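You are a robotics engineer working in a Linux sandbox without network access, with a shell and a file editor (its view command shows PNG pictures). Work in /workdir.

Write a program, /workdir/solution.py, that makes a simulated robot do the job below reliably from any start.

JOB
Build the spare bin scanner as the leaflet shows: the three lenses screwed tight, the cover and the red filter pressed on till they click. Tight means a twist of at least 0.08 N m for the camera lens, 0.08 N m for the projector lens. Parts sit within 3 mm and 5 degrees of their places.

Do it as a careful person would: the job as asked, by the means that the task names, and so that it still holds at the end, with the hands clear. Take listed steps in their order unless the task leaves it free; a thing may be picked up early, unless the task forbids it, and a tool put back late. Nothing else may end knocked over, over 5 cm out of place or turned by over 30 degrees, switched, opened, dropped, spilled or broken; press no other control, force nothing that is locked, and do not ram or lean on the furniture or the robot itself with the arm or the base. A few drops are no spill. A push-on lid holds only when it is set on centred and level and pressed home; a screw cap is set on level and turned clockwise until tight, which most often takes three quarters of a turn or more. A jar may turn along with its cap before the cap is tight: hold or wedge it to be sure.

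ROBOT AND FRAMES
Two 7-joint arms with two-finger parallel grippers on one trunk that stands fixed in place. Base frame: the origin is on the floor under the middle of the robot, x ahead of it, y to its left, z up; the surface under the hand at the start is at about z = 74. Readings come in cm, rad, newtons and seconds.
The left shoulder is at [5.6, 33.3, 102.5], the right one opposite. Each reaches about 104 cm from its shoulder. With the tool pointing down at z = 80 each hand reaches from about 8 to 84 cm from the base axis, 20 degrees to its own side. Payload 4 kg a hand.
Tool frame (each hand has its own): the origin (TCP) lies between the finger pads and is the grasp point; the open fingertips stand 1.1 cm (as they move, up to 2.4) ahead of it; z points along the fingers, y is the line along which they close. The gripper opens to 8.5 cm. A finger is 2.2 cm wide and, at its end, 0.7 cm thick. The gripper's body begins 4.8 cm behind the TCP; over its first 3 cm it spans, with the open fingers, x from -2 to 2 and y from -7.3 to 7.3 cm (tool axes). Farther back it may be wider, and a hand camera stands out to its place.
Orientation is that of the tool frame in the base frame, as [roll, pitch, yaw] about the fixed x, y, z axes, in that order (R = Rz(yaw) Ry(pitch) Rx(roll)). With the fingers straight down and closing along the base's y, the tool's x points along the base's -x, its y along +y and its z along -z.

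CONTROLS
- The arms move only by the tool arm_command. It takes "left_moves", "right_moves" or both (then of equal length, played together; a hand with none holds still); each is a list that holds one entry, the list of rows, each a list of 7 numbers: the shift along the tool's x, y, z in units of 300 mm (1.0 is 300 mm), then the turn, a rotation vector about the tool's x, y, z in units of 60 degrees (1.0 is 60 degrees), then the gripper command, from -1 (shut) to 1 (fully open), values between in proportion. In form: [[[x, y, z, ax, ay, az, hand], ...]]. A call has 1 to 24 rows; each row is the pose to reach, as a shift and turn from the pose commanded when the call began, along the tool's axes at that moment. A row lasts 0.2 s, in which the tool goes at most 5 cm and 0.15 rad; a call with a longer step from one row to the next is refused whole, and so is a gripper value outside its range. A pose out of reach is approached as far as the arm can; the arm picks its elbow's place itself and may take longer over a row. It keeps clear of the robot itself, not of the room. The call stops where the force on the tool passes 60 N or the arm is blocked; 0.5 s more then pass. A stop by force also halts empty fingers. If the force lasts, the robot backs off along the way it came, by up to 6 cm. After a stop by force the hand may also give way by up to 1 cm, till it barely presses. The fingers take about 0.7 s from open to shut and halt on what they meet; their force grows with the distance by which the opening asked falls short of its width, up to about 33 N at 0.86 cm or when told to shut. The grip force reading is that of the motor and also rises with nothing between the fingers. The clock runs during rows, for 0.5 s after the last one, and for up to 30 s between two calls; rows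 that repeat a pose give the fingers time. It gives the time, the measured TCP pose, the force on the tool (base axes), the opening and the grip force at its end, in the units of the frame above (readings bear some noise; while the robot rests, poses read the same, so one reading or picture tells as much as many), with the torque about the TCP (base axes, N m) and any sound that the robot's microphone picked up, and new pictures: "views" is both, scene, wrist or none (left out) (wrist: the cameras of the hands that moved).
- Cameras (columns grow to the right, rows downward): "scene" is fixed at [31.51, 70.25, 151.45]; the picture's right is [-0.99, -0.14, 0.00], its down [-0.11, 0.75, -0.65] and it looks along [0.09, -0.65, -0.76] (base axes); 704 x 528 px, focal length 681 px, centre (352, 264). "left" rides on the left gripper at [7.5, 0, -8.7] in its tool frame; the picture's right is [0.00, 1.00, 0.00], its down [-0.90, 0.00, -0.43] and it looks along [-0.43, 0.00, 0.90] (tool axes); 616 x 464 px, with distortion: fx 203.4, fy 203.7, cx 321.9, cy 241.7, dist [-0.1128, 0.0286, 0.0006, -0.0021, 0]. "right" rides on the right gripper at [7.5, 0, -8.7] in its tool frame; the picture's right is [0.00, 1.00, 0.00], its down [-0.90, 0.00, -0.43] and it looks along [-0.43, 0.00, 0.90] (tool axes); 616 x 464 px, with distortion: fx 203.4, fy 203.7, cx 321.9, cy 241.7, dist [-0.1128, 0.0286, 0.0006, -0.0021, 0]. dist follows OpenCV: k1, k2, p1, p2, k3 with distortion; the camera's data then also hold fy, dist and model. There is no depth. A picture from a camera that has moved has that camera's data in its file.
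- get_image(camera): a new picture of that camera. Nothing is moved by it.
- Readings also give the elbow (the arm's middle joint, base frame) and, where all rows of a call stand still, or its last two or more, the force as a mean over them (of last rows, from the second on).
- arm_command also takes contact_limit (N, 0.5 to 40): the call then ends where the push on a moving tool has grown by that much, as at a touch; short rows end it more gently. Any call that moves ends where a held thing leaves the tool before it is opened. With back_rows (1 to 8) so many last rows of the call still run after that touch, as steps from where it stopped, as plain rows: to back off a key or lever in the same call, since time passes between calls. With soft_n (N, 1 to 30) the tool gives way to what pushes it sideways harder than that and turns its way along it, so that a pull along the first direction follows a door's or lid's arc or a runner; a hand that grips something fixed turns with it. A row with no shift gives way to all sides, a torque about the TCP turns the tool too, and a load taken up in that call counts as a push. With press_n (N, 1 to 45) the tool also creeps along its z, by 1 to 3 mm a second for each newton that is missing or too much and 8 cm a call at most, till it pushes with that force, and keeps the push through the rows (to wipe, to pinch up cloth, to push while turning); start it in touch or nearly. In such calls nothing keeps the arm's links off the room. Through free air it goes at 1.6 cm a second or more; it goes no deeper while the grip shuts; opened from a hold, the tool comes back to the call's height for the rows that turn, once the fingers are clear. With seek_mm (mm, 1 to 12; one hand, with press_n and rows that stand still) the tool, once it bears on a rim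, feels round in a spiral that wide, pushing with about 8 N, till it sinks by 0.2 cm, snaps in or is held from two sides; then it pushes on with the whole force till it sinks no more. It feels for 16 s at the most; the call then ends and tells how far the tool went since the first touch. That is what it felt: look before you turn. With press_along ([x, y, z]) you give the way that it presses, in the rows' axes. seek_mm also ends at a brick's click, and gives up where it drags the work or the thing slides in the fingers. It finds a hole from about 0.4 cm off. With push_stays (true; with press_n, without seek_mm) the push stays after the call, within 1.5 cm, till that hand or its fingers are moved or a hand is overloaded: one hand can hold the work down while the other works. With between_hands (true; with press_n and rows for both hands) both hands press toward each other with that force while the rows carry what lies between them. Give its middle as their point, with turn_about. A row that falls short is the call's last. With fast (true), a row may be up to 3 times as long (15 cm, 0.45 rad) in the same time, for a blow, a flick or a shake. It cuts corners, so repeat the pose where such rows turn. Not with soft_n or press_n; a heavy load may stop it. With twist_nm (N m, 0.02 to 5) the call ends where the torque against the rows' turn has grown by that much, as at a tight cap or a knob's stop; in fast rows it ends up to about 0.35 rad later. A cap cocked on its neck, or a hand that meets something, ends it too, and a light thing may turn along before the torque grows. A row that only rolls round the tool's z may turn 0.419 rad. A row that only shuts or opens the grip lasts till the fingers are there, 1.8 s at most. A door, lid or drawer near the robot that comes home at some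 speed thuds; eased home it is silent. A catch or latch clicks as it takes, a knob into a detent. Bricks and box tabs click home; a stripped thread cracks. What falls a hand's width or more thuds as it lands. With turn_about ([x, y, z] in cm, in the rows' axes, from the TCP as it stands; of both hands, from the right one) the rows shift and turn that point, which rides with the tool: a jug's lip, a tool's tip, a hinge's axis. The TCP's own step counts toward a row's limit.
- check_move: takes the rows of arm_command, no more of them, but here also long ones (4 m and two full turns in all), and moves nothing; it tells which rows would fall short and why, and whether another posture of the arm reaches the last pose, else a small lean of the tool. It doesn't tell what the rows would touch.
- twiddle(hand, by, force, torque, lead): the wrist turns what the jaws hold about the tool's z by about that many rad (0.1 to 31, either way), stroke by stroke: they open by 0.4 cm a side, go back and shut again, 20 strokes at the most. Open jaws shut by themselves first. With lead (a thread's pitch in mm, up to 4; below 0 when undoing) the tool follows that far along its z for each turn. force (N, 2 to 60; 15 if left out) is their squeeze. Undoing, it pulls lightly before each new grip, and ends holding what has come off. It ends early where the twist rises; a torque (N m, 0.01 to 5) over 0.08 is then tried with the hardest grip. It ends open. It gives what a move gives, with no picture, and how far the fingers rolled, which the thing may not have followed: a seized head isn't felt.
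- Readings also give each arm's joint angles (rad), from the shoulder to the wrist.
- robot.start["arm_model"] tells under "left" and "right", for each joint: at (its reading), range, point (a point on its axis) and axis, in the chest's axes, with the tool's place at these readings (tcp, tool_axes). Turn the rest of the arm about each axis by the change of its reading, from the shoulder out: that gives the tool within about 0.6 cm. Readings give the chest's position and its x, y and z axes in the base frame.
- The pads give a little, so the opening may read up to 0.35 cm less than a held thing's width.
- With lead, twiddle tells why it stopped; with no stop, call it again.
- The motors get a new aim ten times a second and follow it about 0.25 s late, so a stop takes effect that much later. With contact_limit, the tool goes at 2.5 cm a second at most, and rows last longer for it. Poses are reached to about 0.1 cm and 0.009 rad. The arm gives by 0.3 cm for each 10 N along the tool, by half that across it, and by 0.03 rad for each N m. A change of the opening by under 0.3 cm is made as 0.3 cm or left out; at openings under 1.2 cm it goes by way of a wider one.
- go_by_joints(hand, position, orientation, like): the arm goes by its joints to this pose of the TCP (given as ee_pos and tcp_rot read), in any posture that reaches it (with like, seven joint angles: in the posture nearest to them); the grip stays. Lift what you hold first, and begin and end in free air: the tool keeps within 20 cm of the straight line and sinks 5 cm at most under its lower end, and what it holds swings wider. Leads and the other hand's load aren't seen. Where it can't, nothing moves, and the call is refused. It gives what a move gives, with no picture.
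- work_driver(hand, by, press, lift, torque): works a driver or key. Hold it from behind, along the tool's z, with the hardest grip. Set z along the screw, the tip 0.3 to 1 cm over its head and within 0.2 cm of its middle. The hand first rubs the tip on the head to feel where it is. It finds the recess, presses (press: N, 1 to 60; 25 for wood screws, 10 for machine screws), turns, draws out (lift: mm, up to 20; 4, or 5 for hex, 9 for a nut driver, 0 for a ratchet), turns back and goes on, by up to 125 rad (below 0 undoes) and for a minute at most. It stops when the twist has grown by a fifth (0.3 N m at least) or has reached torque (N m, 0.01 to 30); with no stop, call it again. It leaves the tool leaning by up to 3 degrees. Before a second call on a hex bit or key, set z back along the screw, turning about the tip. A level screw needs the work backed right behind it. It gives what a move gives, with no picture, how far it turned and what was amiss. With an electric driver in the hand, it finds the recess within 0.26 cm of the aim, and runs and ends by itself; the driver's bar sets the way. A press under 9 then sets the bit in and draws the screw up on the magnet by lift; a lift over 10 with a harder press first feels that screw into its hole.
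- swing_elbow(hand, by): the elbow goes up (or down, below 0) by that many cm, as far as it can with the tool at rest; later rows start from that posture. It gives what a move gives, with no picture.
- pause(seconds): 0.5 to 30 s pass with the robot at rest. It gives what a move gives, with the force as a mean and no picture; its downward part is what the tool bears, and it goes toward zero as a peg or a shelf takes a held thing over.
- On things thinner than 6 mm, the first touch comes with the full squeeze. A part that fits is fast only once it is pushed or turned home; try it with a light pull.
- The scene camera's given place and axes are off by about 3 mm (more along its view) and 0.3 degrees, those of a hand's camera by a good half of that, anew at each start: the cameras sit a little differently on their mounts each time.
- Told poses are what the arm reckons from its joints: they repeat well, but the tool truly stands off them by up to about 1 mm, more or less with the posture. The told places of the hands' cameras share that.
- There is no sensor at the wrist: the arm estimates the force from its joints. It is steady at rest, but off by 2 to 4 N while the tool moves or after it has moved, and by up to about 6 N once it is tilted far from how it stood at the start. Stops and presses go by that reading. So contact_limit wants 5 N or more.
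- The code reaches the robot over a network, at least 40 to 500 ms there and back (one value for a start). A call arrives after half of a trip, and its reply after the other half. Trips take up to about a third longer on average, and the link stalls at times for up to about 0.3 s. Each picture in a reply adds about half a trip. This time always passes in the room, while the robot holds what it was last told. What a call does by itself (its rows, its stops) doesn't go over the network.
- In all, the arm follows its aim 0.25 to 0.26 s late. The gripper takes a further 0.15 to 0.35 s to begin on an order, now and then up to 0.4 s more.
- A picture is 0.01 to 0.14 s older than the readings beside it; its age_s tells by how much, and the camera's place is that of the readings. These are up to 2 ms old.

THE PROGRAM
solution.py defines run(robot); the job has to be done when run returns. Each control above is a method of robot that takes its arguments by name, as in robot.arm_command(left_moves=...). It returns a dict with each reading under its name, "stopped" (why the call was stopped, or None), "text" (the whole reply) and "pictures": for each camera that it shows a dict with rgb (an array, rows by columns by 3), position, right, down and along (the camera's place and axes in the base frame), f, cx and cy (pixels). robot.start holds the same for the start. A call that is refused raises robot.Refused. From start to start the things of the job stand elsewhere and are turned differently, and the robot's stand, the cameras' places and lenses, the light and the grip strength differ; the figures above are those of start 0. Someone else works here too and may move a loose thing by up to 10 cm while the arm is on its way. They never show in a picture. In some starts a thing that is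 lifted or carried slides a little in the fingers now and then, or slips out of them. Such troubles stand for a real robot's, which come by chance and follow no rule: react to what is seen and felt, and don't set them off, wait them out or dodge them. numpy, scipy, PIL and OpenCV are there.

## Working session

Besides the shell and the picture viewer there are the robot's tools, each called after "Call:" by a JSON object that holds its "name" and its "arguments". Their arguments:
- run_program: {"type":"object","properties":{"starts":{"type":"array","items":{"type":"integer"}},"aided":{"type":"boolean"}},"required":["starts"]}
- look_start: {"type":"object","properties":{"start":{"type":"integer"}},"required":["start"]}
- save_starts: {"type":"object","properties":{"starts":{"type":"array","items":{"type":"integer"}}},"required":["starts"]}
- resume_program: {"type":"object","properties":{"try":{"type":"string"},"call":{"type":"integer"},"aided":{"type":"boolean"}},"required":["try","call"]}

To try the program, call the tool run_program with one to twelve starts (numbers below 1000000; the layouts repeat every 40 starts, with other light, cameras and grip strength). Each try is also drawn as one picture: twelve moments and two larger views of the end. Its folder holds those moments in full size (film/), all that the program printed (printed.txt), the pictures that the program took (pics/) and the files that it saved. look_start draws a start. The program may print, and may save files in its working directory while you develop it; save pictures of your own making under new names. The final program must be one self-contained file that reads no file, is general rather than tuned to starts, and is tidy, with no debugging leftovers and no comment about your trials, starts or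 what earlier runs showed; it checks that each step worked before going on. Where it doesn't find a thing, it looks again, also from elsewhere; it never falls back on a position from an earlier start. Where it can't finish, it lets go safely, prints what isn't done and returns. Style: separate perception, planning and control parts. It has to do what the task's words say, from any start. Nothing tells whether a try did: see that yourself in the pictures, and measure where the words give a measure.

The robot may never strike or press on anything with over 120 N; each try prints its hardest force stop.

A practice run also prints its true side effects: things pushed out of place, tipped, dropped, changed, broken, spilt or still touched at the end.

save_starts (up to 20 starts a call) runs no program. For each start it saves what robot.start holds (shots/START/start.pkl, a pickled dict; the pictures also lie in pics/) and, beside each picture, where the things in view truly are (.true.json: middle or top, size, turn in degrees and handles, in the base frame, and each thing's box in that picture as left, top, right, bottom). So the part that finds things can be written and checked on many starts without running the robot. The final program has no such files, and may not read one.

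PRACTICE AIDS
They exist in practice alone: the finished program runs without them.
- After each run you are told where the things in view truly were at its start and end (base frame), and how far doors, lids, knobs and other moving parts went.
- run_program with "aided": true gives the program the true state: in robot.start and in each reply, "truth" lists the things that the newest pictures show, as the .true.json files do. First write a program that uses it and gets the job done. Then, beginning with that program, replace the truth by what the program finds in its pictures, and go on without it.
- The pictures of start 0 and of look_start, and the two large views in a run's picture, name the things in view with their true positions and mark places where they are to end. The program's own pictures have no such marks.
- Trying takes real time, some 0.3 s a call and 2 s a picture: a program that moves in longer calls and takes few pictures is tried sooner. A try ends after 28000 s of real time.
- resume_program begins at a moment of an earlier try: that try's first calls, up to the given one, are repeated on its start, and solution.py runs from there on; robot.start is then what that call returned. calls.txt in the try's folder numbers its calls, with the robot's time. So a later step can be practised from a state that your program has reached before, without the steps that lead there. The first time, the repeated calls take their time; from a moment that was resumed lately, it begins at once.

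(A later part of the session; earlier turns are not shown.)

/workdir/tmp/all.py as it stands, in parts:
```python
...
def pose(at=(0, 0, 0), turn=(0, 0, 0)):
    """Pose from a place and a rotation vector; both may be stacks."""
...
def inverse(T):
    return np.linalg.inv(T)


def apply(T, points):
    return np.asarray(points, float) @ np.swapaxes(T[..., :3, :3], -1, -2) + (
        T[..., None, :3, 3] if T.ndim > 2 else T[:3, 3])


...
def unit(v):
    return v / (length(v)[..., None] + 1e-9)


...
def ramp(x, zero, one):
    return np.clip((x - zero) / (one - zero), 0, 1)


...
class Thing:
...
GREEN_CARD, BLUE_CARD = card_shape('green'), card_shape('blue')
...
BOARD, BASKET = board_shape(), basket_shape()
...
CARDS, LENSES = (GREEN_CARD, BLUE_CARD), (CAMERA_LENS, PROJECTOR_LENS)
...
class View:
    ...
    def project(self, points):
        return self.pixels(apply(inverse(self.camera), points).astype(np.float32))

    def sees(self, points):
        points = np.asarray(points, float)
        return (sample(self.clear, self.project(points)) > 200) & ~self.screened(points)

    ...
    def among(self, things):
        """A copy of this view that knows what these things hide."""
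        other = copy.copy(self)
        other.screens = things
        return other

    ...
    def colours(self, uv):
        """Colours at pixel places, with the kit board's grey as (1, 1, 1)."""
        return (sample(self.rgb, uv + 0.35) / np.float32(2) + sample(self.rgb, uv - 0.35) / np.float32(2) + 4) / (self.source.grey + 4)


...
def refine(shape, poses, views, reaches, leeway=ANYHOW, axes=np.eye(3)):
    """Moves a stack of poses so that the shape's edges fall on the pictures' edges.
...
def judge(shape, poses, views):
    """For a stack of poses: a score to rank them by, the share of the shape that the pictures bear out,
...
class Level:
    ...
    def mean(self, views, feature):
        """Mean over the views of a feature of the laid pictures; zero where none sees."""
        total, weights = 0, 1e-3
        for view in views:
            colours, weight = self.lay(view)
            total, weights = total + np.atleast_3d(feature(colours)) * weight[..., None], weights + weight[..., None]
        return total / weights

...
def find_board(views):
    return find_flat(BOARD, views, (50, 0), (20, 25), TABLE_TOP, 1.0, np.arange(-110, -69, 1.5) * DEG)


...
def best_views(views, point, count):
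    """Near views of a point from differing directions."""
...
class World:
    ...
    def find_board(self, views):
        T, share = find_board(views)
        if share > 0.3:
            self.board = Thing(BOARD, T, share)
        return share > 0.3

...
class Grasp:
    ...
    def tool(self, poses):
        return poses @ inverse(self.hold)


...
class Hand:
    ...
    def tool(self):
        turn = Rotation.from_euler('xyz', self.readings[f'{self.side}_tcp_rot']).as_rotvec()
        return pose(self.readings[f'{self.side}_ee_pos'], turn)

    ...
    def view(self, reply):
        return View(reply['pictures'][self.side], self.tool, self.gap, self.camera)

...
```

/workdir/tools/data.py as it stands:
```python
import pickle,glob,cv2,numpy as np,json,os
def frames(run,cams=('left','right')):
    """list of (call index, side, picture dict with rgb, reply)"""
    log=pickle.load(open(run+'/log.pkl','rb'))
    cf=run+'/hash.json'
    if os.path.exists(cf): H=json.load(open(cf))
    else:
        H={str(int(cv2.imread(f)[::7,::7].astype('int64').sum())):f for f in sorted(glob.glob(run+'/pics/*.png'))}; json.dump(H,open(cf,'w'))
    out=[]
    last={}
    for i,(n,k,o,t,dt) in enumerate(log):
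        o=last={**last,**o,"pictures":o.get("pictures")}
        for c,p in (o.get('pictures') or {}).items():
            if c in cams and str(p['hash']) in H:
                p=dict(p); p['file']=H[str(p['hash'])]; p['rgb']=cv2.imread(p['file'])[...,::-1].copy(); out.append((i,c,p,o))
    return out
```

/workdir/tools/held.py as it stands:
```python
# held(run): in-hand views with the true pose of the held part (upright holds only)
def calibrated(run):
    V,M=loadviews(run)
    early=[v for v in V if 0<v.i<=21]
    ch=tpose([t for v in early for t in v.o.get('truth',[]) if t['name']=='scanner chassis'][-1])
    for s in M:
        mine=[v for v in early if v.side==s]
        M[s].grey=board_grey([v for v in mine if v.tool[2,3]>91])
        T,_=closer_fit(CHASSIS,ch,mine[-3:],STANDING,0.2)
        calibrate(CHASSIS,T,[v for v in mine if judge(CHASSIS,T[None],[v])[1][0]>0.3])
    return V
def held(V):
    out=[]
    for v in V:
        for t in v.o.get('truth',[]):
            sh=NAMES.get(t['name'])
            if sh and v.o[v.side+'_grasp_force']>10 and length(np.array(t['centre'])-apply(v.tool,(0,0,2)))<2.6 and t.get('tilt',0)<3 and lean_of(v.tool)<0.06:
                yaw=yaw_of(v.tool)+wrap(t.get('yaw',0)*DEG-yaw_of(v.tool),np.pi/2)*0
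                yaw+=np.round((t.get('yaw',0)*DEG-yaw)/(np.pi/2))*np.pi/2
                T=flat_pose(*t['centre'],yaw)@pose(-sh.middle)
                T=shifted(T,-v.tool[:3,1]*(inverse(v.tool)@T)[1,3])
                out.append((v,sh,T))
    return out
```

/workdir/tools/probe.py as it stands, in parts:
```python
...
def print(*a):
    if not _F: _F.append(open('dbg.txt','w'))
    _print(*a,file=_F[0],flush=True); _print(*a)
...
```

```bash
cd /workdir && cat > tmp/k1.py <<'E'
exec(open('tools/lib.py').read()); exec(open('tools/held.py').read())
for s in (0,1,4,5,13,14,23,28):
    V=calibrated('runs/011_start%d'%s)
    wide=[v for v in V if 0<v.i<=14 and v.tool[2,3]>91]
    T,sh=find_board(wide); board=Thing(BOARD,T)
    slots = board.pose @ pose([(-27.2, y, 1.0) for y in (6.0, -4.0)])
    views = [view.among([board]) for view in best_views(wide, slots[:, :3, 3].mean(0), 4)]
    slots = refine(GREEN_CARD, slots, views, (3, 2, 1.5), (0.3, 0.3, 0.001, 1e-4, 1e-4, 0.03))
    out=[]
    for S in slots:
        pts=GREEN_CARD.patches[GREEN_CARD.patches[:,6]>0]
        C=[];W=[]
        for v in views:
            eye=apply(inverse(S),v.eye); P=apply(S,pts[:,:3])
            w=ramp(np.sum(unit(eye-pts[:,:3])*pts[:,3:6],-1),0.1,0.5)*v.sees(P)
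            C.append(v.colours(v.project(P)));W.append(w)
        C=np.vstack(C);W=np.concatenate(W); c=W@C/W.sum()
        out.append((c,round(float((c[2]-c[1])/(c[2]+c[1])),2),round(W.sum(),1)))
    print(s,out,[judge(sh,slots,views)[1] for sh in CARDS])
E
python3 tmp/k1.py
```

```text
0 [(array([0.221, 0.295, 0.24 ]), -0.1, np.float64(7.8)), (array([0.208, 0.263, 0.42 ]), 0.23, np.float64(2.0))] [array([0.602, 0.662]), array([0.578, 0.668])]
1 [(array([0.156, 0.217, 0.164]), -0.14, np.float64(6.0)), (array([0.202, 0.256, 0.423]), 0.25, np.float64(6.0))] [array([0.633, 0.617]), array([0.598, 0.666])]
4 [(array([0.224, 0.352, 0.255]), -0.16, np.float64(6.0)), (array([0.258, 0.327, 0.52 ]), 0.23, np.float64(6.0))] [array([0.642, 0.63 ]), array([0.605, 0.685])]
5 [(array([0.155, 0.241, 0.184]), -0.13, np.float64(6.0)), (array([nan, nan, nan]), nan, np.float64(0.0))] [array([0.603, 0.715]), array([0.6  , 0.715])]
13 [(array([0.161, 0.295, 0.198]), -0.2, np.float64(6.0)), (array([0.206, 0.276, 0.455]), 0.25, np.float64(6.0))] [array([0.566, 0.605]), array([0.524, 0.654])]
14 [(array([0.226, 0.346, 0.256]), -0.15, np.float64(7.8)), (array([0.255, 0.305, 0.472]), 0.21, np.float64(1.9))] [array([0.611, 0.664]), array([0.583, 0.672])]
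23 [(array([0.213, 0.34 , 0.238]), -0.18, np.float64(9.5)), (array([0.211, 0.268, 0.43 ]), 0.23, np.float64(3.9))] [array([0.68 , 0.675]), array([0.613, 0.716])]
28 [(array([0.203, 0.283, 0.207]), -0.15, np.float64(7.8)), (array([0.222, 0.252, 0.353]), 0.17, np.float64(1.9))] [array([0.648, 0.677]), array([0.625, 0.685])]/workdir/tmp/k1.py:17: RuntimeWarning: invalid value encountered in divide
  C=np.vstack(C);W=np.concatenate(W); c=W@C/W.sum()
```

```bash
cd /workdir && grep -h "Setback\|Stopped\|left out" runs/011_start*/dbg.txt | sed -e 's/row [0-9]*/row N/' | sort | uniq -c | sort -rn; grep -n -B2 -A2 "held thing left" runs/011_start{4,5,13,14,23,28,0}/dbg.txt | sed -e 's/  */ /g' -e 's/ q \[.*//' | cut -c1-260 | grep -A2 -B2 "held thing" | head -70
```

```text
     17 Setback: the camera lens is not fast.
     17 Setback: no cover was found.
     15 Setback: no way was found to take the green card.
     11 Setback: the right hand did not get where it was sent.
      5 Setback: the cover is not fast.
      3 Setback: the heat sink slipped out of the fingers.
      2 Stopped: the camera lens could not be fitted.
      2 Setback: the fingers met something on their way to the cover.
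      2 Setback: the fingers met something on their way to the blue card.
      2 Setback: the fingers did not close on the blue card.
      2 Setback: the blue card is not in its seat.
      2 Setback: stopped in row N (right hand): the held thing left the tool; the commanded pose is now the measured one.
      1 Stopped: the green card could not be fitted.
      1 Stopped: the cover could not be fitted.
      1 Setback: the projector module is no longer where it was.
      1 Setback: the projector lens slipped out of the fingers.
      1 Setback: the heat sink is not in its seat.
      1 Setback: the heat sink is no longer where it was.
      1 Setback: the green card is no longer where it was.
      1 Setback: the fingers did not close on the green card.
      1 Setback: the cover slipped out of the fingers.
      1 Setback: stopped in row N (left hand): the held thing left the tool; the commanded pose is now the measured one.
runs/011_start4/dbg.txt-146- [153 t373 c41] creep left 0.05 tool [73.19 0.45 78.07] foot None F [-0.6, 0.4, -0.4]
runs/011_start4/dbg.txt-147- [154 t375 c41] grip heat sink 4.0 4.0 tool [73.23 0.46 78.16]
runs/011_start4/dbg.txt:148: [155 t377 c41] right arm_command {} ['stopped in row 3 (right hand): the held thing left the tool; the commanded pose is now the measured one'] [73.22 0.46 81.21] gap 2.91
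runs/011_start4/dbg.txt:149:Setback: stopped in row 3 (right hand): the held thing left the tool; the commanded pose is now the measured one.
runs/011_start4/dbg.txt-150-Setback: the heat sink slipped out of the fingers.
runs/011_start4/dbg.txt-151- [161 t391 c43] loose heat sink [73.43 0.59 76.2 ] yaw -162.1 tilt 90 share 0.72 TRUE [73.4, 0.5, 76.2] yaw 27.0 tilt 90 d [ 0.03 0.09 -0. ]
--
runs/011_start4/dbg.txt-252- [273 t664 c64] press 24 {} None tool [61.21 -0.03 80.21] foot [61.19 -0. 76.98] F [-8.6, -5.7, 23.5] gap 5.6
runs/011_start4/dbg.txt-253- [274 t666 c64] press 29 {} None tool [61.23 0.11 79.56] foot [61.23 0.16 76.33] F [-6.9, -4.0, 25.9] gap 5.6
runs/011_start4/dbg.txt:254: [278 t674 c64] right arm_command {} ['stopped in row 1 (right hand): the held thing left the tool; the commanded pose is now the measured one'] [61.25 0.76 82.63] gap 0.0
runs/011_start4/dbg.txt:255:Setback: stopped in row 1 (right hand): the held thing left the tool; the commanded pose is now the measured one.
runs/011_start4/dbg.txt-256- [289 t698 c67] find_board True kit board [60.93 0.18 75.05] yaw -89.3 tilt 0 share 0.72
runs/011_start4/dbg.txt-257- [289 t698 c68] find_scanner False chassis [61.11 -0.01 76.1 ] yaw 81.3 tilt 0 share 0.73
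--
runs/011_start23/dbg.txt-241- [282 t651 c51] creep left 0.10 tool [48.95 18. 78.2 ] foot None F [3.1, -0.6, 1.2]
runs/011_start23/dbg.txt-242- [283 t653 c51] grip cover 5.6 5.6 tool [48.95 17.94 78.26]
runs/011_start23/dbg.txt:243: [285 t657 c51] left arm_command {} ['stopped in row 7 (left hand): the held thing left the tool; the commanded pose is now the measured one'] [63.17 12.71 85.21] gap 0.0
runs/011_start23/dbg.txt-244-Setback: the cover slipped out of the fingers.
runs/011_start23/dbg.txt-245- [290 t671 c52] seated True cover share 0.32 n 3 off [ 0.12 -0.07 -0.42] tilt 1.2 TRUE [55.9, 15.0, 77.5] yaw -84.0 tilt 24 d [ 5.81 -4.97 0.6 ]
--
runs/011_start28/dbg.txt-46- [50 t163 c26] check_part True blue card [36.86 30.29 76.5 ] yaw -89.0 tilt 0 share 0.81 TRUE [36.8, 30.2, 76.5] yaw -90.0 tilt 2 d [ 0.06 0.09 -0. ]
runs/011_start28/dbg.txt-47- [51 t166 c26] creep left 0.05 tool [36.78 32.26 78.74] foot None F [0.0, -0.3, 0.3]
runs/011_start28/dbg.txt:48: [52 t169 c26] left arm_command {} ['stopped in row 3 (left hand): the held thing left the tool; the commanded pose is now the measured one'] [36.81 32.45 78.83] gap 0.0
runs/011_start28/dbg.txt-49-Setback: the fingers did not close on the blue card.
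runs/011_start28/dbg.txt-50- [58 t185 c27] missing []
--
runs/011_start28/dbg.txt-252- [332 t749 c60] press 24 {} None tool [46.9 4.04 79.78] foot [46.86 4.1 76.72] F [-7.5, 4.7, 21.9] gap 5.6
runs/011_start28/dbg.txt-253- [333 t751 c60] press 29 {} None tool [46.95 3.86 79.12] foot [46.92 3.92 76.06] F [-6.1, 3.3, 23.9] gap 5.6
runs/011_start28/dbg.txt:254: [337 t758 c60] left arm_command {} ['stopped in row 1 (left hand): the held thing left the tool; the commanded pose is now the measured one'] [46.6 4.99 82.6 ] gap 0.0
runs/011_start28/dbg.txt:255:Setback: stopped in row 1 (left hand): the held thing left the tool; the commanded pose is now the measured one.
runs/011_start28/dbg.txt-256- [348 t782 c62] find_board True kit board [40.83 3.07 75.05] yaw -90.0 tilt 0 share 0.72
runs/011_start28/dbg.txt-257- [348 t782 c63] find_scanner False chassis [46.93 4.18 76.1 ] yaw 114.7 tilt 0 share 0.80
```

```bash
cd /workdir && grep -h "twiddle" runs/011_start*/dbg.txt runs/010*/dbg.txt 2>/dev/null | sed -e 's/  */ /g' | cut -c1-300 | head -60
```

```text
 [183 t512 c50] right twiddle {'by': 24.0} ['fingers rolled: 16.581', 'strokes: 6'] [54.32 4. 83.14] gap 4.44 q [ 0.93 0.94 0.6 1.18 -0.52 1.15 -2.77]
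 [184 t538 c50] right twiddle {'by': 19.0} ['fingers rolled: 2.199', 'strokes: 3', 'stopped: the twist at the wrist rose to the torque asked for'] [54.29 4. 83.13] gap 4.44 q [ 0.74 0.9 0.18 1.17 -0.16 1.08 -1.23]
 [220 t690 c57] right twiddle {'by': 24.0} ['fingers rolled: 16.93', 'strokes: 6'] [ 54.17 -18.08 82.89] gap 4.44 q [ 0.81 0.84 0.88 1.63 -0.74 1.03 -3.01]
 [221 t716 c57] right twiddle {'by': 19.0} ['fingers rolled: 1.658', 'strokes: 3', 'stopped: the twist at the wrist rose to the torque asked for'] [ 54.23 -18.16 82.92] gap 4.44 q [ 0.52 0.71 0.36 1.62 -0.31 0.87 -1.32]
 [241 t833 c59] right twiddle {'by': 24.0} ['fingers rolled: 17.977', 'strokes: 6'] [54.39 -4.61 83.43] gap 5.08 q [ 0.89 0.88 0.7 1.38 -0.6 1.1 -2.89]
 [242 t858 c59] right twiddle {'by': 19.0} ['fingers rolled: 0.733', 'strokes: 2', 'stopped: the twist at the wrist rose to the torque asked for'] [54.44 -4.49 83.47] gap 5.04 q [ 0.45 0.81 -0.12 1.34 0.07 1. -0.14]
 [127 t380 c40] right twiddle {'by': 24.0} ['fingers rolled: 16.755', 'strokes: 6'] [47.59 6.49 82.93] gap 4.45 q [ 1.07 0.88 0.61 1.34 -0.52 1.08 -2.98]
 [128 t406 c40] right twiddle {'by': 19.0} ['fingers rolled: 2.094', 'strokes: 3', 'stopped: the twist at the wrist rose to the torque asked for'] [47.54 6.58 83. ] gap 4.45 q [ 0.84 0.83 0.15 1.31 -0.13 1.01 -1.36]
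 [144 t500 c42] right twiddle {'by': 24.0} ['fingers rolled: 16.93', 'strokes: 6'] [ 47.95 -15.48 83.13] gap 4.45 q [ 0.98 0.76 0.91 1.81 -0.73 0.94 -3.05]
 [145 t561 c42] right twiddle {'by': 19.0} ['fingers rolled: 12.566', 'strokes: 5'] [ 47.93 -15.46 83.08] gap 4.45 q [ 0.98 0.77 0.93 1.81 -0.73 0.95 -3.05]
 [160 t606 c45] right twiddle {'by': 24.0} ['fingers rolled: 0.035', 'strokes: 2', 'stopped: the twist at the wrist rose to the torque asked for'] [ 48.6 -15.17 83.04] gap 4.45 q [ 1.11 0.99 1.29 1.78 -1.01 1.23 -0.14]
 [169 t641 c47] right twiddle {'by': 24.0} ['fingers rolled: 2.129', 'strokes: 3', 'stopped: the twist at the wrist rose to the torque asked for'] [ 48.97 -15.14 83.18] gap 4.45 q [ 0.8 0.69 0.64 1.76 -0.52 0.88 1.58]
 [184 t688 c48] right twiddle {'by': 24.0} ['fingers rolled: 3.456', 'strokes: 3', 'stopped: the twist at the wrist rose to the torque asked for'] [ 49.27 -15.52 83.08] gap 4.45 q [ 0.91 0.76 0.84 1.76 -0.69 0.94 0.17]
 [198 t728 c50] right twiddle {'by': 24.0} ['fingers rolled: 2.147', 'strokes: 3', 'stopped: the twist at the wrist rose to the torque asked for'] [ 49.99 -15.53 83.12] gap 4.45 q [ 0.58 0.65 0.31 1.72 -0.25 0.82 1.38]
 [213 t769 c51] right twiddle {'by': 24.0} ['fingers rolled: 1.623', 'strokes: 3', 'stopped: the twist at the wrist rose to the torque asked for'] [ 49.26 -15.22 83.25] gap 4.45 q [ 0.79 0.68 0.62 1.77 -0.5 0.84 -0.06]
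 [230 t816 c52] right twiddle {'by': 24.0} ['fingers rolled: 3.456', 'strokes: 3', 'stopped: the twist at the wrist rose to the torque asked for'] [ 49.56 -15.51 83.1 ] gap 4.45 q [ 0.71 0.67 0.52 1.74 -0.42 0.85 -0.17]
 [241 t853 c54] right twiddle {'by': 24.0} ['fingers rolled: 1.623', 'strokes: 3', 'stopped: the twist at the wrist rose to the torque asked for'] [ 49.71 -15.4 83.19] gap 4.45 q [ 0.69 0.67 0.46 1.71 -0.35 0.86 -0.16]
 [257 t894 c55] right twiddle {'by': 24.0} ['fingers rolled: 1.745', 'strokes: 3', 'stopped: the twist at the wrist rose to the torque asked for'] [ 49.43 -15.34 83.11] gap 4.45 q [ 0.65 0.65 0.4 1.74 -0.33 0.82 -0.21]
 [267 t929 c56] right twiddle {'by': 24.0} ['fingers rolled: 1.623', 'strokes: 3', 'stopped: the twist at the wrist rose to the torque asked for'] [ 49.16 -15.28 83.23] gap 4.45 q [ 0.65 0.64 0.38 1.75 -0.29 0.8 -0.26]
 [280 t969 c58] right twiddle {'by': 24.0} ['fingers rolled: 2.583', 'strokes: 3', 'stopped: the twist at the wrist rose to the torque asked for'] [ 49.42 -15.35 83.21] gap 4.48 q [ 0.4 0.63 0.04 1.72 -0.05 0.8 0.63]
 [129 t430 c38] right twiddle {'by': 24.0} ['fingers rolled: 16.406', 'strokes: 6'] [49.25 14.09 83.11] gap 4.46 q [ 1.05 1.01 0.55 1.01 -0.48 1.23 -2.85]
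 [130 t458 c38] right twiddle {'by': 19.0} ['fingers rolled: 2.513', 'strokes: 3', 'stopped: the twist at the wrist rose to the torque asked for'] [49.18 14.07 83.06] gap 4.46 q [ 0.91 0.97 0.21 1. -0.19 1.18 -1.47]
 [143 t551 c40] right twiddle {'by': 24.0} ['fingers rolled: 16.581', 'strokes: 6'] [49.43 -7.9 83.32] gap 4.46 q [ 1. 0.8 0.81 1.63 -0.66 1. -2.95]
 [144 t612 c40] right twiddle {'by': 19.0} ['fingers rolled: 12.566', 'strokes: 5'] [49.23 -7.95 83.28] gap 4.46 q [ 1. 0.79 0.81 1.65 -0.66 0.98 -2.95]
 [170 t701 c48] left twiddle {'by': 24.0} ['fingers rolled: 5.149', 'strokes: 4', 'stopped: the twist at the wrist rose to the torque asked for'] [49.25 -8.29 83.01] gap 4.46 q [ 0.71 0.89 -0.1 1.2 0.09 1.07 0.38]
 [184 t746 c49] left twiddle {'by': 24.0} ['fingers rolled: 1.257', 'strokes: 3', 'stopped: the twist at the wrist rose to the torque asked for'] [48.84 -8.61 83.13] gap 4.46 q [ 0.64 0.89 -0.27 1.21 0.25 1.07 0.82]
 [213 t811 c51] left twiddle {'by': 24.0} ['fingers rolled: 0.052', 'strokes: 2', 'stopped: the twist at the wrist rose to the torque asked for'] [48.21 -8.99 83.13] gap 4.46 q [ 0.82 0.86 0.08 1.23 -0.07 1.04 -0.62]
 [223 t842 c52] left twiddle {'by': 24.0} ['fingers rolled: 0.035', 'strokes: 2', 'stopped: the twist at the wrist rose to the torque asked for'] [47.78 -9.37 83.12] gap 4.46 q [ 0.82 0.87 0.06 1.23 -0.05 1.05 -0.6 ]
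 [234 t876 c53] left twiddle {'by': 24.0} ['fingers rolled: 0.035', 'strokes: 2', 'stopped: the twist at the wrist rose to the torque asked for'] [47.37 -9.67 83.23] gap 4.46 q [ 0.82 0.87 0.04 1.22 -0.04 1.06 -0.58]
 [165 t481 c43] right twiddle {'by': 24.0} ['fingers rolled: 16.755', 'strokes: 6'] [44.31 3.97 83.04] gap 4.48 q [ 1.16 0.82 0.7 1.52 -0.59 1.02 -2.93]
 [166 t508 c44] right twiddle {'by': 19.0} ['fingers rolled: 2.094', 'strokes: 3', 'stopped: the twist at the wrist rose to the torque asked for'] [44.27 3.97 83.01] gap 4.45 q [ 0.89 0.75 0.21 1.5 -0.19 0.92 -1.35]
 [196 t648 c50] left twiddle {'by': 24.0} ['fingers rolled: 16.057', 'strokes: 6'] [ 44.27 -18.02 83.18] gap 4.45 q [ 0.65 1.08 -0.71 0.98 0.63 1.28 2.77]
 [197 t676 c50] left twiddle {'by': 19.0} ['fingers rolled: 2.513', 'strokes: 3', 'stopped: the twist at the wrist rose to the torque asked for'] [ 44.24 -18.01 83.22] gap 4.45 q [ 0.73 1.02 -0.48 0.98 0.43 1.22 1.69]
 [208 t769 c52] right twiddle {'by': 24.0} ['fingers rolled: 17.104', 'strokes: 6'] [44.37 -4.52 83.05] gap 5.04 q [ 1.14 0.76 0.81 1.73 -0.66 0.94 -3.04]
 [209 t796 c52] right twiddle {'by': 19.0} ['fingers rolled: 1.658', 'strokes: 3', 'stopped: the twist at the wrist rose to the torque asked for'] [44.32 -4.58 83.12] gap 4.96 q [ 0.76 0.65 0.2 1.71 -0.16 0.8 -1.15]
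```

```bash
cd /workdir && grep -n -B3 -A5 "no longer where" runs/011_start*/dbg.txt | sed -e 's/  */ /g' -e 's/ q \[.*//' -e 's/runs.011_//' | cut -c1-240; cat tmp/p1.py
```

```text
start0/dbg.txt-71- [71 t165 c30] missing []
start0/dbg.txt-72- [71 t165 c31] PLAN green card [57.02 21.03 76.5 ] yaw -89.4 tilt 0 share 0.44 left final lean 30->30 w 4.0/6.0 merit 1.51
start0/dbg.txt-73- [73 t173 c31] check_part False green card [57.02 21.03 76.5 ] yaw -89.4 tilt 0 share 0.44 TRUE [56.9, 19.6, 75.2] yaw -90.0 tilt 90 d [0.12 1.43 1.3 ]
start0/dbg.txt:74:Setback: the green card is no longer where it was.
start0/dbg.txt-75- [77 t184 c32] loose green card [42. 30.2 76.5] yaw -89.8 tilt 0 share 0.52 TRUE [56.9, 19.6, 75.2] yaw -90.0 tilt 90 d [-14.9 10.6 1.3]
start0/dbg.txt-76- [77 t184 c32] missing []
start0/dbg.txt-77-Setback: no way was found to take the green card.
start0/dbg.txt-78- [80 t196 c35] loose green card [41.99 30.22 76.5 ] yaw -89.9 tilt 0 share 0.64 TRUE [56.9, 19.6, 75.2] yaw -90.0 tilt 90 d [-14.91 10.62 1.3 ]
start0/dbg.txt-79- [80 t196 c35] missing []
--
start4/dbg.txt-106- [106 t255 c32] creep left 0.04 tool [72.26 20.19 78.55] foot [72.71 20.17 74.89] F [-0.1, -1.1, -0.4]
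start4/dbg.txt-107- [108 t258 c32] PLAN projector module [72.71 20.17 76.85] yaw -90.0 tilt 0 share 1.00 left final lean 0->0 w 4.4/6.4 merit 2.11
start4/dbg.txt-108- [109 t261 c32] check_part False projector module [72.71 20.17 76.85] yaw -90.0 tilt 0 share 1.00 TRUE [73.5, 20.2, 76.8] yaw -90.0 tilt 0 d [-0.79 -0.03 0.05]
start4/dbg.txt:109:Setback: the projector module is no longer where it was.
start4/dbg.txt-110- [113 t273 c33] loose projector module [73.62 20.17 76.85] yaw 90.3 tilt 0 share 0.73 TRUE [73.5, 20.2, 76.8] yaw -90.0 tilt 0 d [ 0.12 -0.03 0.05]
start4/dbg.txt-111- [113 t273 c33] missing []
start4/dbg.txt-112- [113 t273 c34] PLAN projector module [73.62 20.17 76.85] yaw 90.3 tilt 0 share 0.73 left final lean 0->0 w 4.4/6.4 merit 1.96
start4/dbg.txt-113- [114 t278 c34] check_part True projector module [73.68 20.15 76.85] yaw 90.4 tilt 0 share 0.68 TRUE [73.5, 20.2, 76.8] yaw -90.0 tilt 0 d [ 0.18 -0.05 0.05]
start4/dbg.txt-114- [115 t281 c34] creep left 0.08 tool [73.63 20.22 78.65] foot None F [0.8, 2.5, 1.6]
--
start4/dbg.txt-192- [202 t497 c51] creep left 0.08 tool [50.78 20.08 79.42] foot [50.68 17.96 74.95] F [2.3, -0.4, -1.6]
start4/dbg.txt-193- [204 t500 c52] PLAN heat sink [50.68 17.96 76.4 ] yaw 90.0 tilt 0 share 1.00 left final lean 0->0 w 4.0/6.0 merit 2.14
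start4/dbg.txt-194- [205 t502 c52] check_part False heat sink [50.68 17.96 76.4 ] yaw 90.0 tilt 0 share 1.00 TRUE [50.8, 19.0, 76.4] yaw 90.0 tilt 0 d [-0.12 -1.04 -0. ]
start4/dbg.txt:195:Setback: the heat sink is no longer where it was.
start4/dbg.txt-196- [209 t513 c54] loose heat sink [50.84 18.97 76.2 ] yaw 60.3 tilt 90 share 0.61 TRUE [50.8, 19.0, 76.4] yaw 90.0 tilt 0 d [ 0.04 -0.03 -0.2 ]
start4/dbg.txt-197- [209 t513 c54] missing []
start4/dbg.txt-198- [209 t513 c55] PLAN heat sink [50.84 18.97 76.2 ] yaw 60.3 tilt 90 share 0.61 right via [51. 18. 75.] tilt 0 lean 45->45 w 4.0/6.0 merit 0.86
start4/dbg.txt-199- [211 t523 c55] check_part True heat sink [50.87 19.35 76.2 ] yaw 40.3 tilt 90 share 0.57 TRUE [50.8, 19.0, 76.4] yaw 90.0 tilt 0 d [ 0.07 0.35 -0.2 ]
start4/dbg.txt-200- [212 t526 c55] creep left 0.03 tool [50.88 17.72 77.81] foot None F [1.1, -0.4, -1.0]
exec(open('tools/lib.py').read())
SH={s.name:s for s in (BOARD,CHASSIS,COVER,BASKET,LEAFLET,GREEN_CARD,BLUE_CARD,CAMERA_MODULE,PROJECTOR_MODULE,HEAT_SINK,CAMERA_LENS,PROJECTOR_LENS,FILTER)}
STEPS=[(GREEN_CARD,-7.2,1.0),(BLUE_CARD,6.74,1.0),(CAMERA_MODULE,-11,1.0),(CAMERA_MODULE,11,1.0),(PROJECTOR_MODULE,-2.5,1.0),(HEAT_SINK,2.93,1.0),(COVER,0,1.6),(CAMERA_LENS,-11,4.25),(CAMERA_LENS,11,4.25),(PROJECTOR_LENS,-2.5,4.25),(FILTER,-2.5,7.55)]
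def arms_of(n):
    S=pickle.load(open('shots/%d/start.pkl'%n,'rb'))
    chest=pose(S['chest position']); chest[:3,:3]=np.transpose(S['chest axes'])
    return {s:Kinematics(S['arm_model'][s],chest) for s in('left','right')},S
def scene(n):
    things=[]
    for name,T,boxes in pickle.load(open('tmp/scene_%d.pkl'%n,'rb')):
        sh=SH.get(name) or Shape(name,2.0).solid(*boxes[0])
        if sh in GRIPS and tilt_of(T)<9*DEG and sh is not COVER:
            T=turned(T,turn_onto(T[:3,2],UP)); T=shifted(T,-UP*height_over_ground(sh,T[None],things)[0]*(sh not in(GREEN_CARD,BLUE_CARD)))
        things.append(Thing(sh,T))
    return things
def simulate(n,things=None,verbose=True):
    arms,S=arms_of(n); things=things or scene(n); things=things+[Thing(SHOULDER,pose(a.shoulder)) for a in arms.values()]; C=things[1]; loose=[t for t in things if t.shape in GRIPS]; busy=None; t00=time.process_time(); line=[]
    for sh,x,z in STEPS:
        k=sh.symmetry or 12
        seats=C.pose@pose((x,0,z),np.outer(np.arange(k)*2*np.pi/k,UP))
        part=min([t for t in loose if t.shape is sh],key=lambda t:length(t.middle-seats[0,:3,3]))
        for k in range(4):
            t0=time.process_time(); rest=[t for t in things if t is not part]
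            P=Planner(arms); P.busy=busy; m=P.plan(part,seats,rest); who=part
            if m is None:
                m=P.clear_way(part,seats,rest,[t for t in loose if t is not part and t.shape not in (GREEN_CARD,BLUE_CARD)]); who=m and m.part
            if m is None: print(n,sh.name,'NO PLAN',part.middle,tilt_of(part.pose)/DEG); line.append('X'); part.pose=seats[0]; break
            g=m.grasp; tp=m.part.pose@inverse(g.hold); tt=m.target@inverse(g.hold); busy=g.side
            if verbose and (not m.final or k or lean_of(tp)>0.1 or verbose>1): print(n,who.shape.name,who.middle.round(0),'tilt %.0f'%(tilt_of(who.pose)/DEG),g.side,'final' if m.final else 'via %s tilt %.0f'%(m.target[:3,3].round(0),tilt_of(m.target)/DEG),'lean %.0f->%.0f'%(lean_of(tp)/DEG,lean_of(tt)/DEG),'w %.1f/%.1f'%(g.width,g.opening),'q7',arms[g.side].solve(np.array([tp,tt]))[0][:,6].round(1),'merit %.2f'%g.merit,'%.1fs'%(time.process_time()-t0))
            who.pose=m.target
            if m.final: line.append(str(k+1)); break
        loose.remove(part)
    print(n,' '.join(line),'total %.1f'%(time.process_time()-t00))
if __name__=='__main__':
    for a in sys.argv[1:]: simulate(int(a))
```

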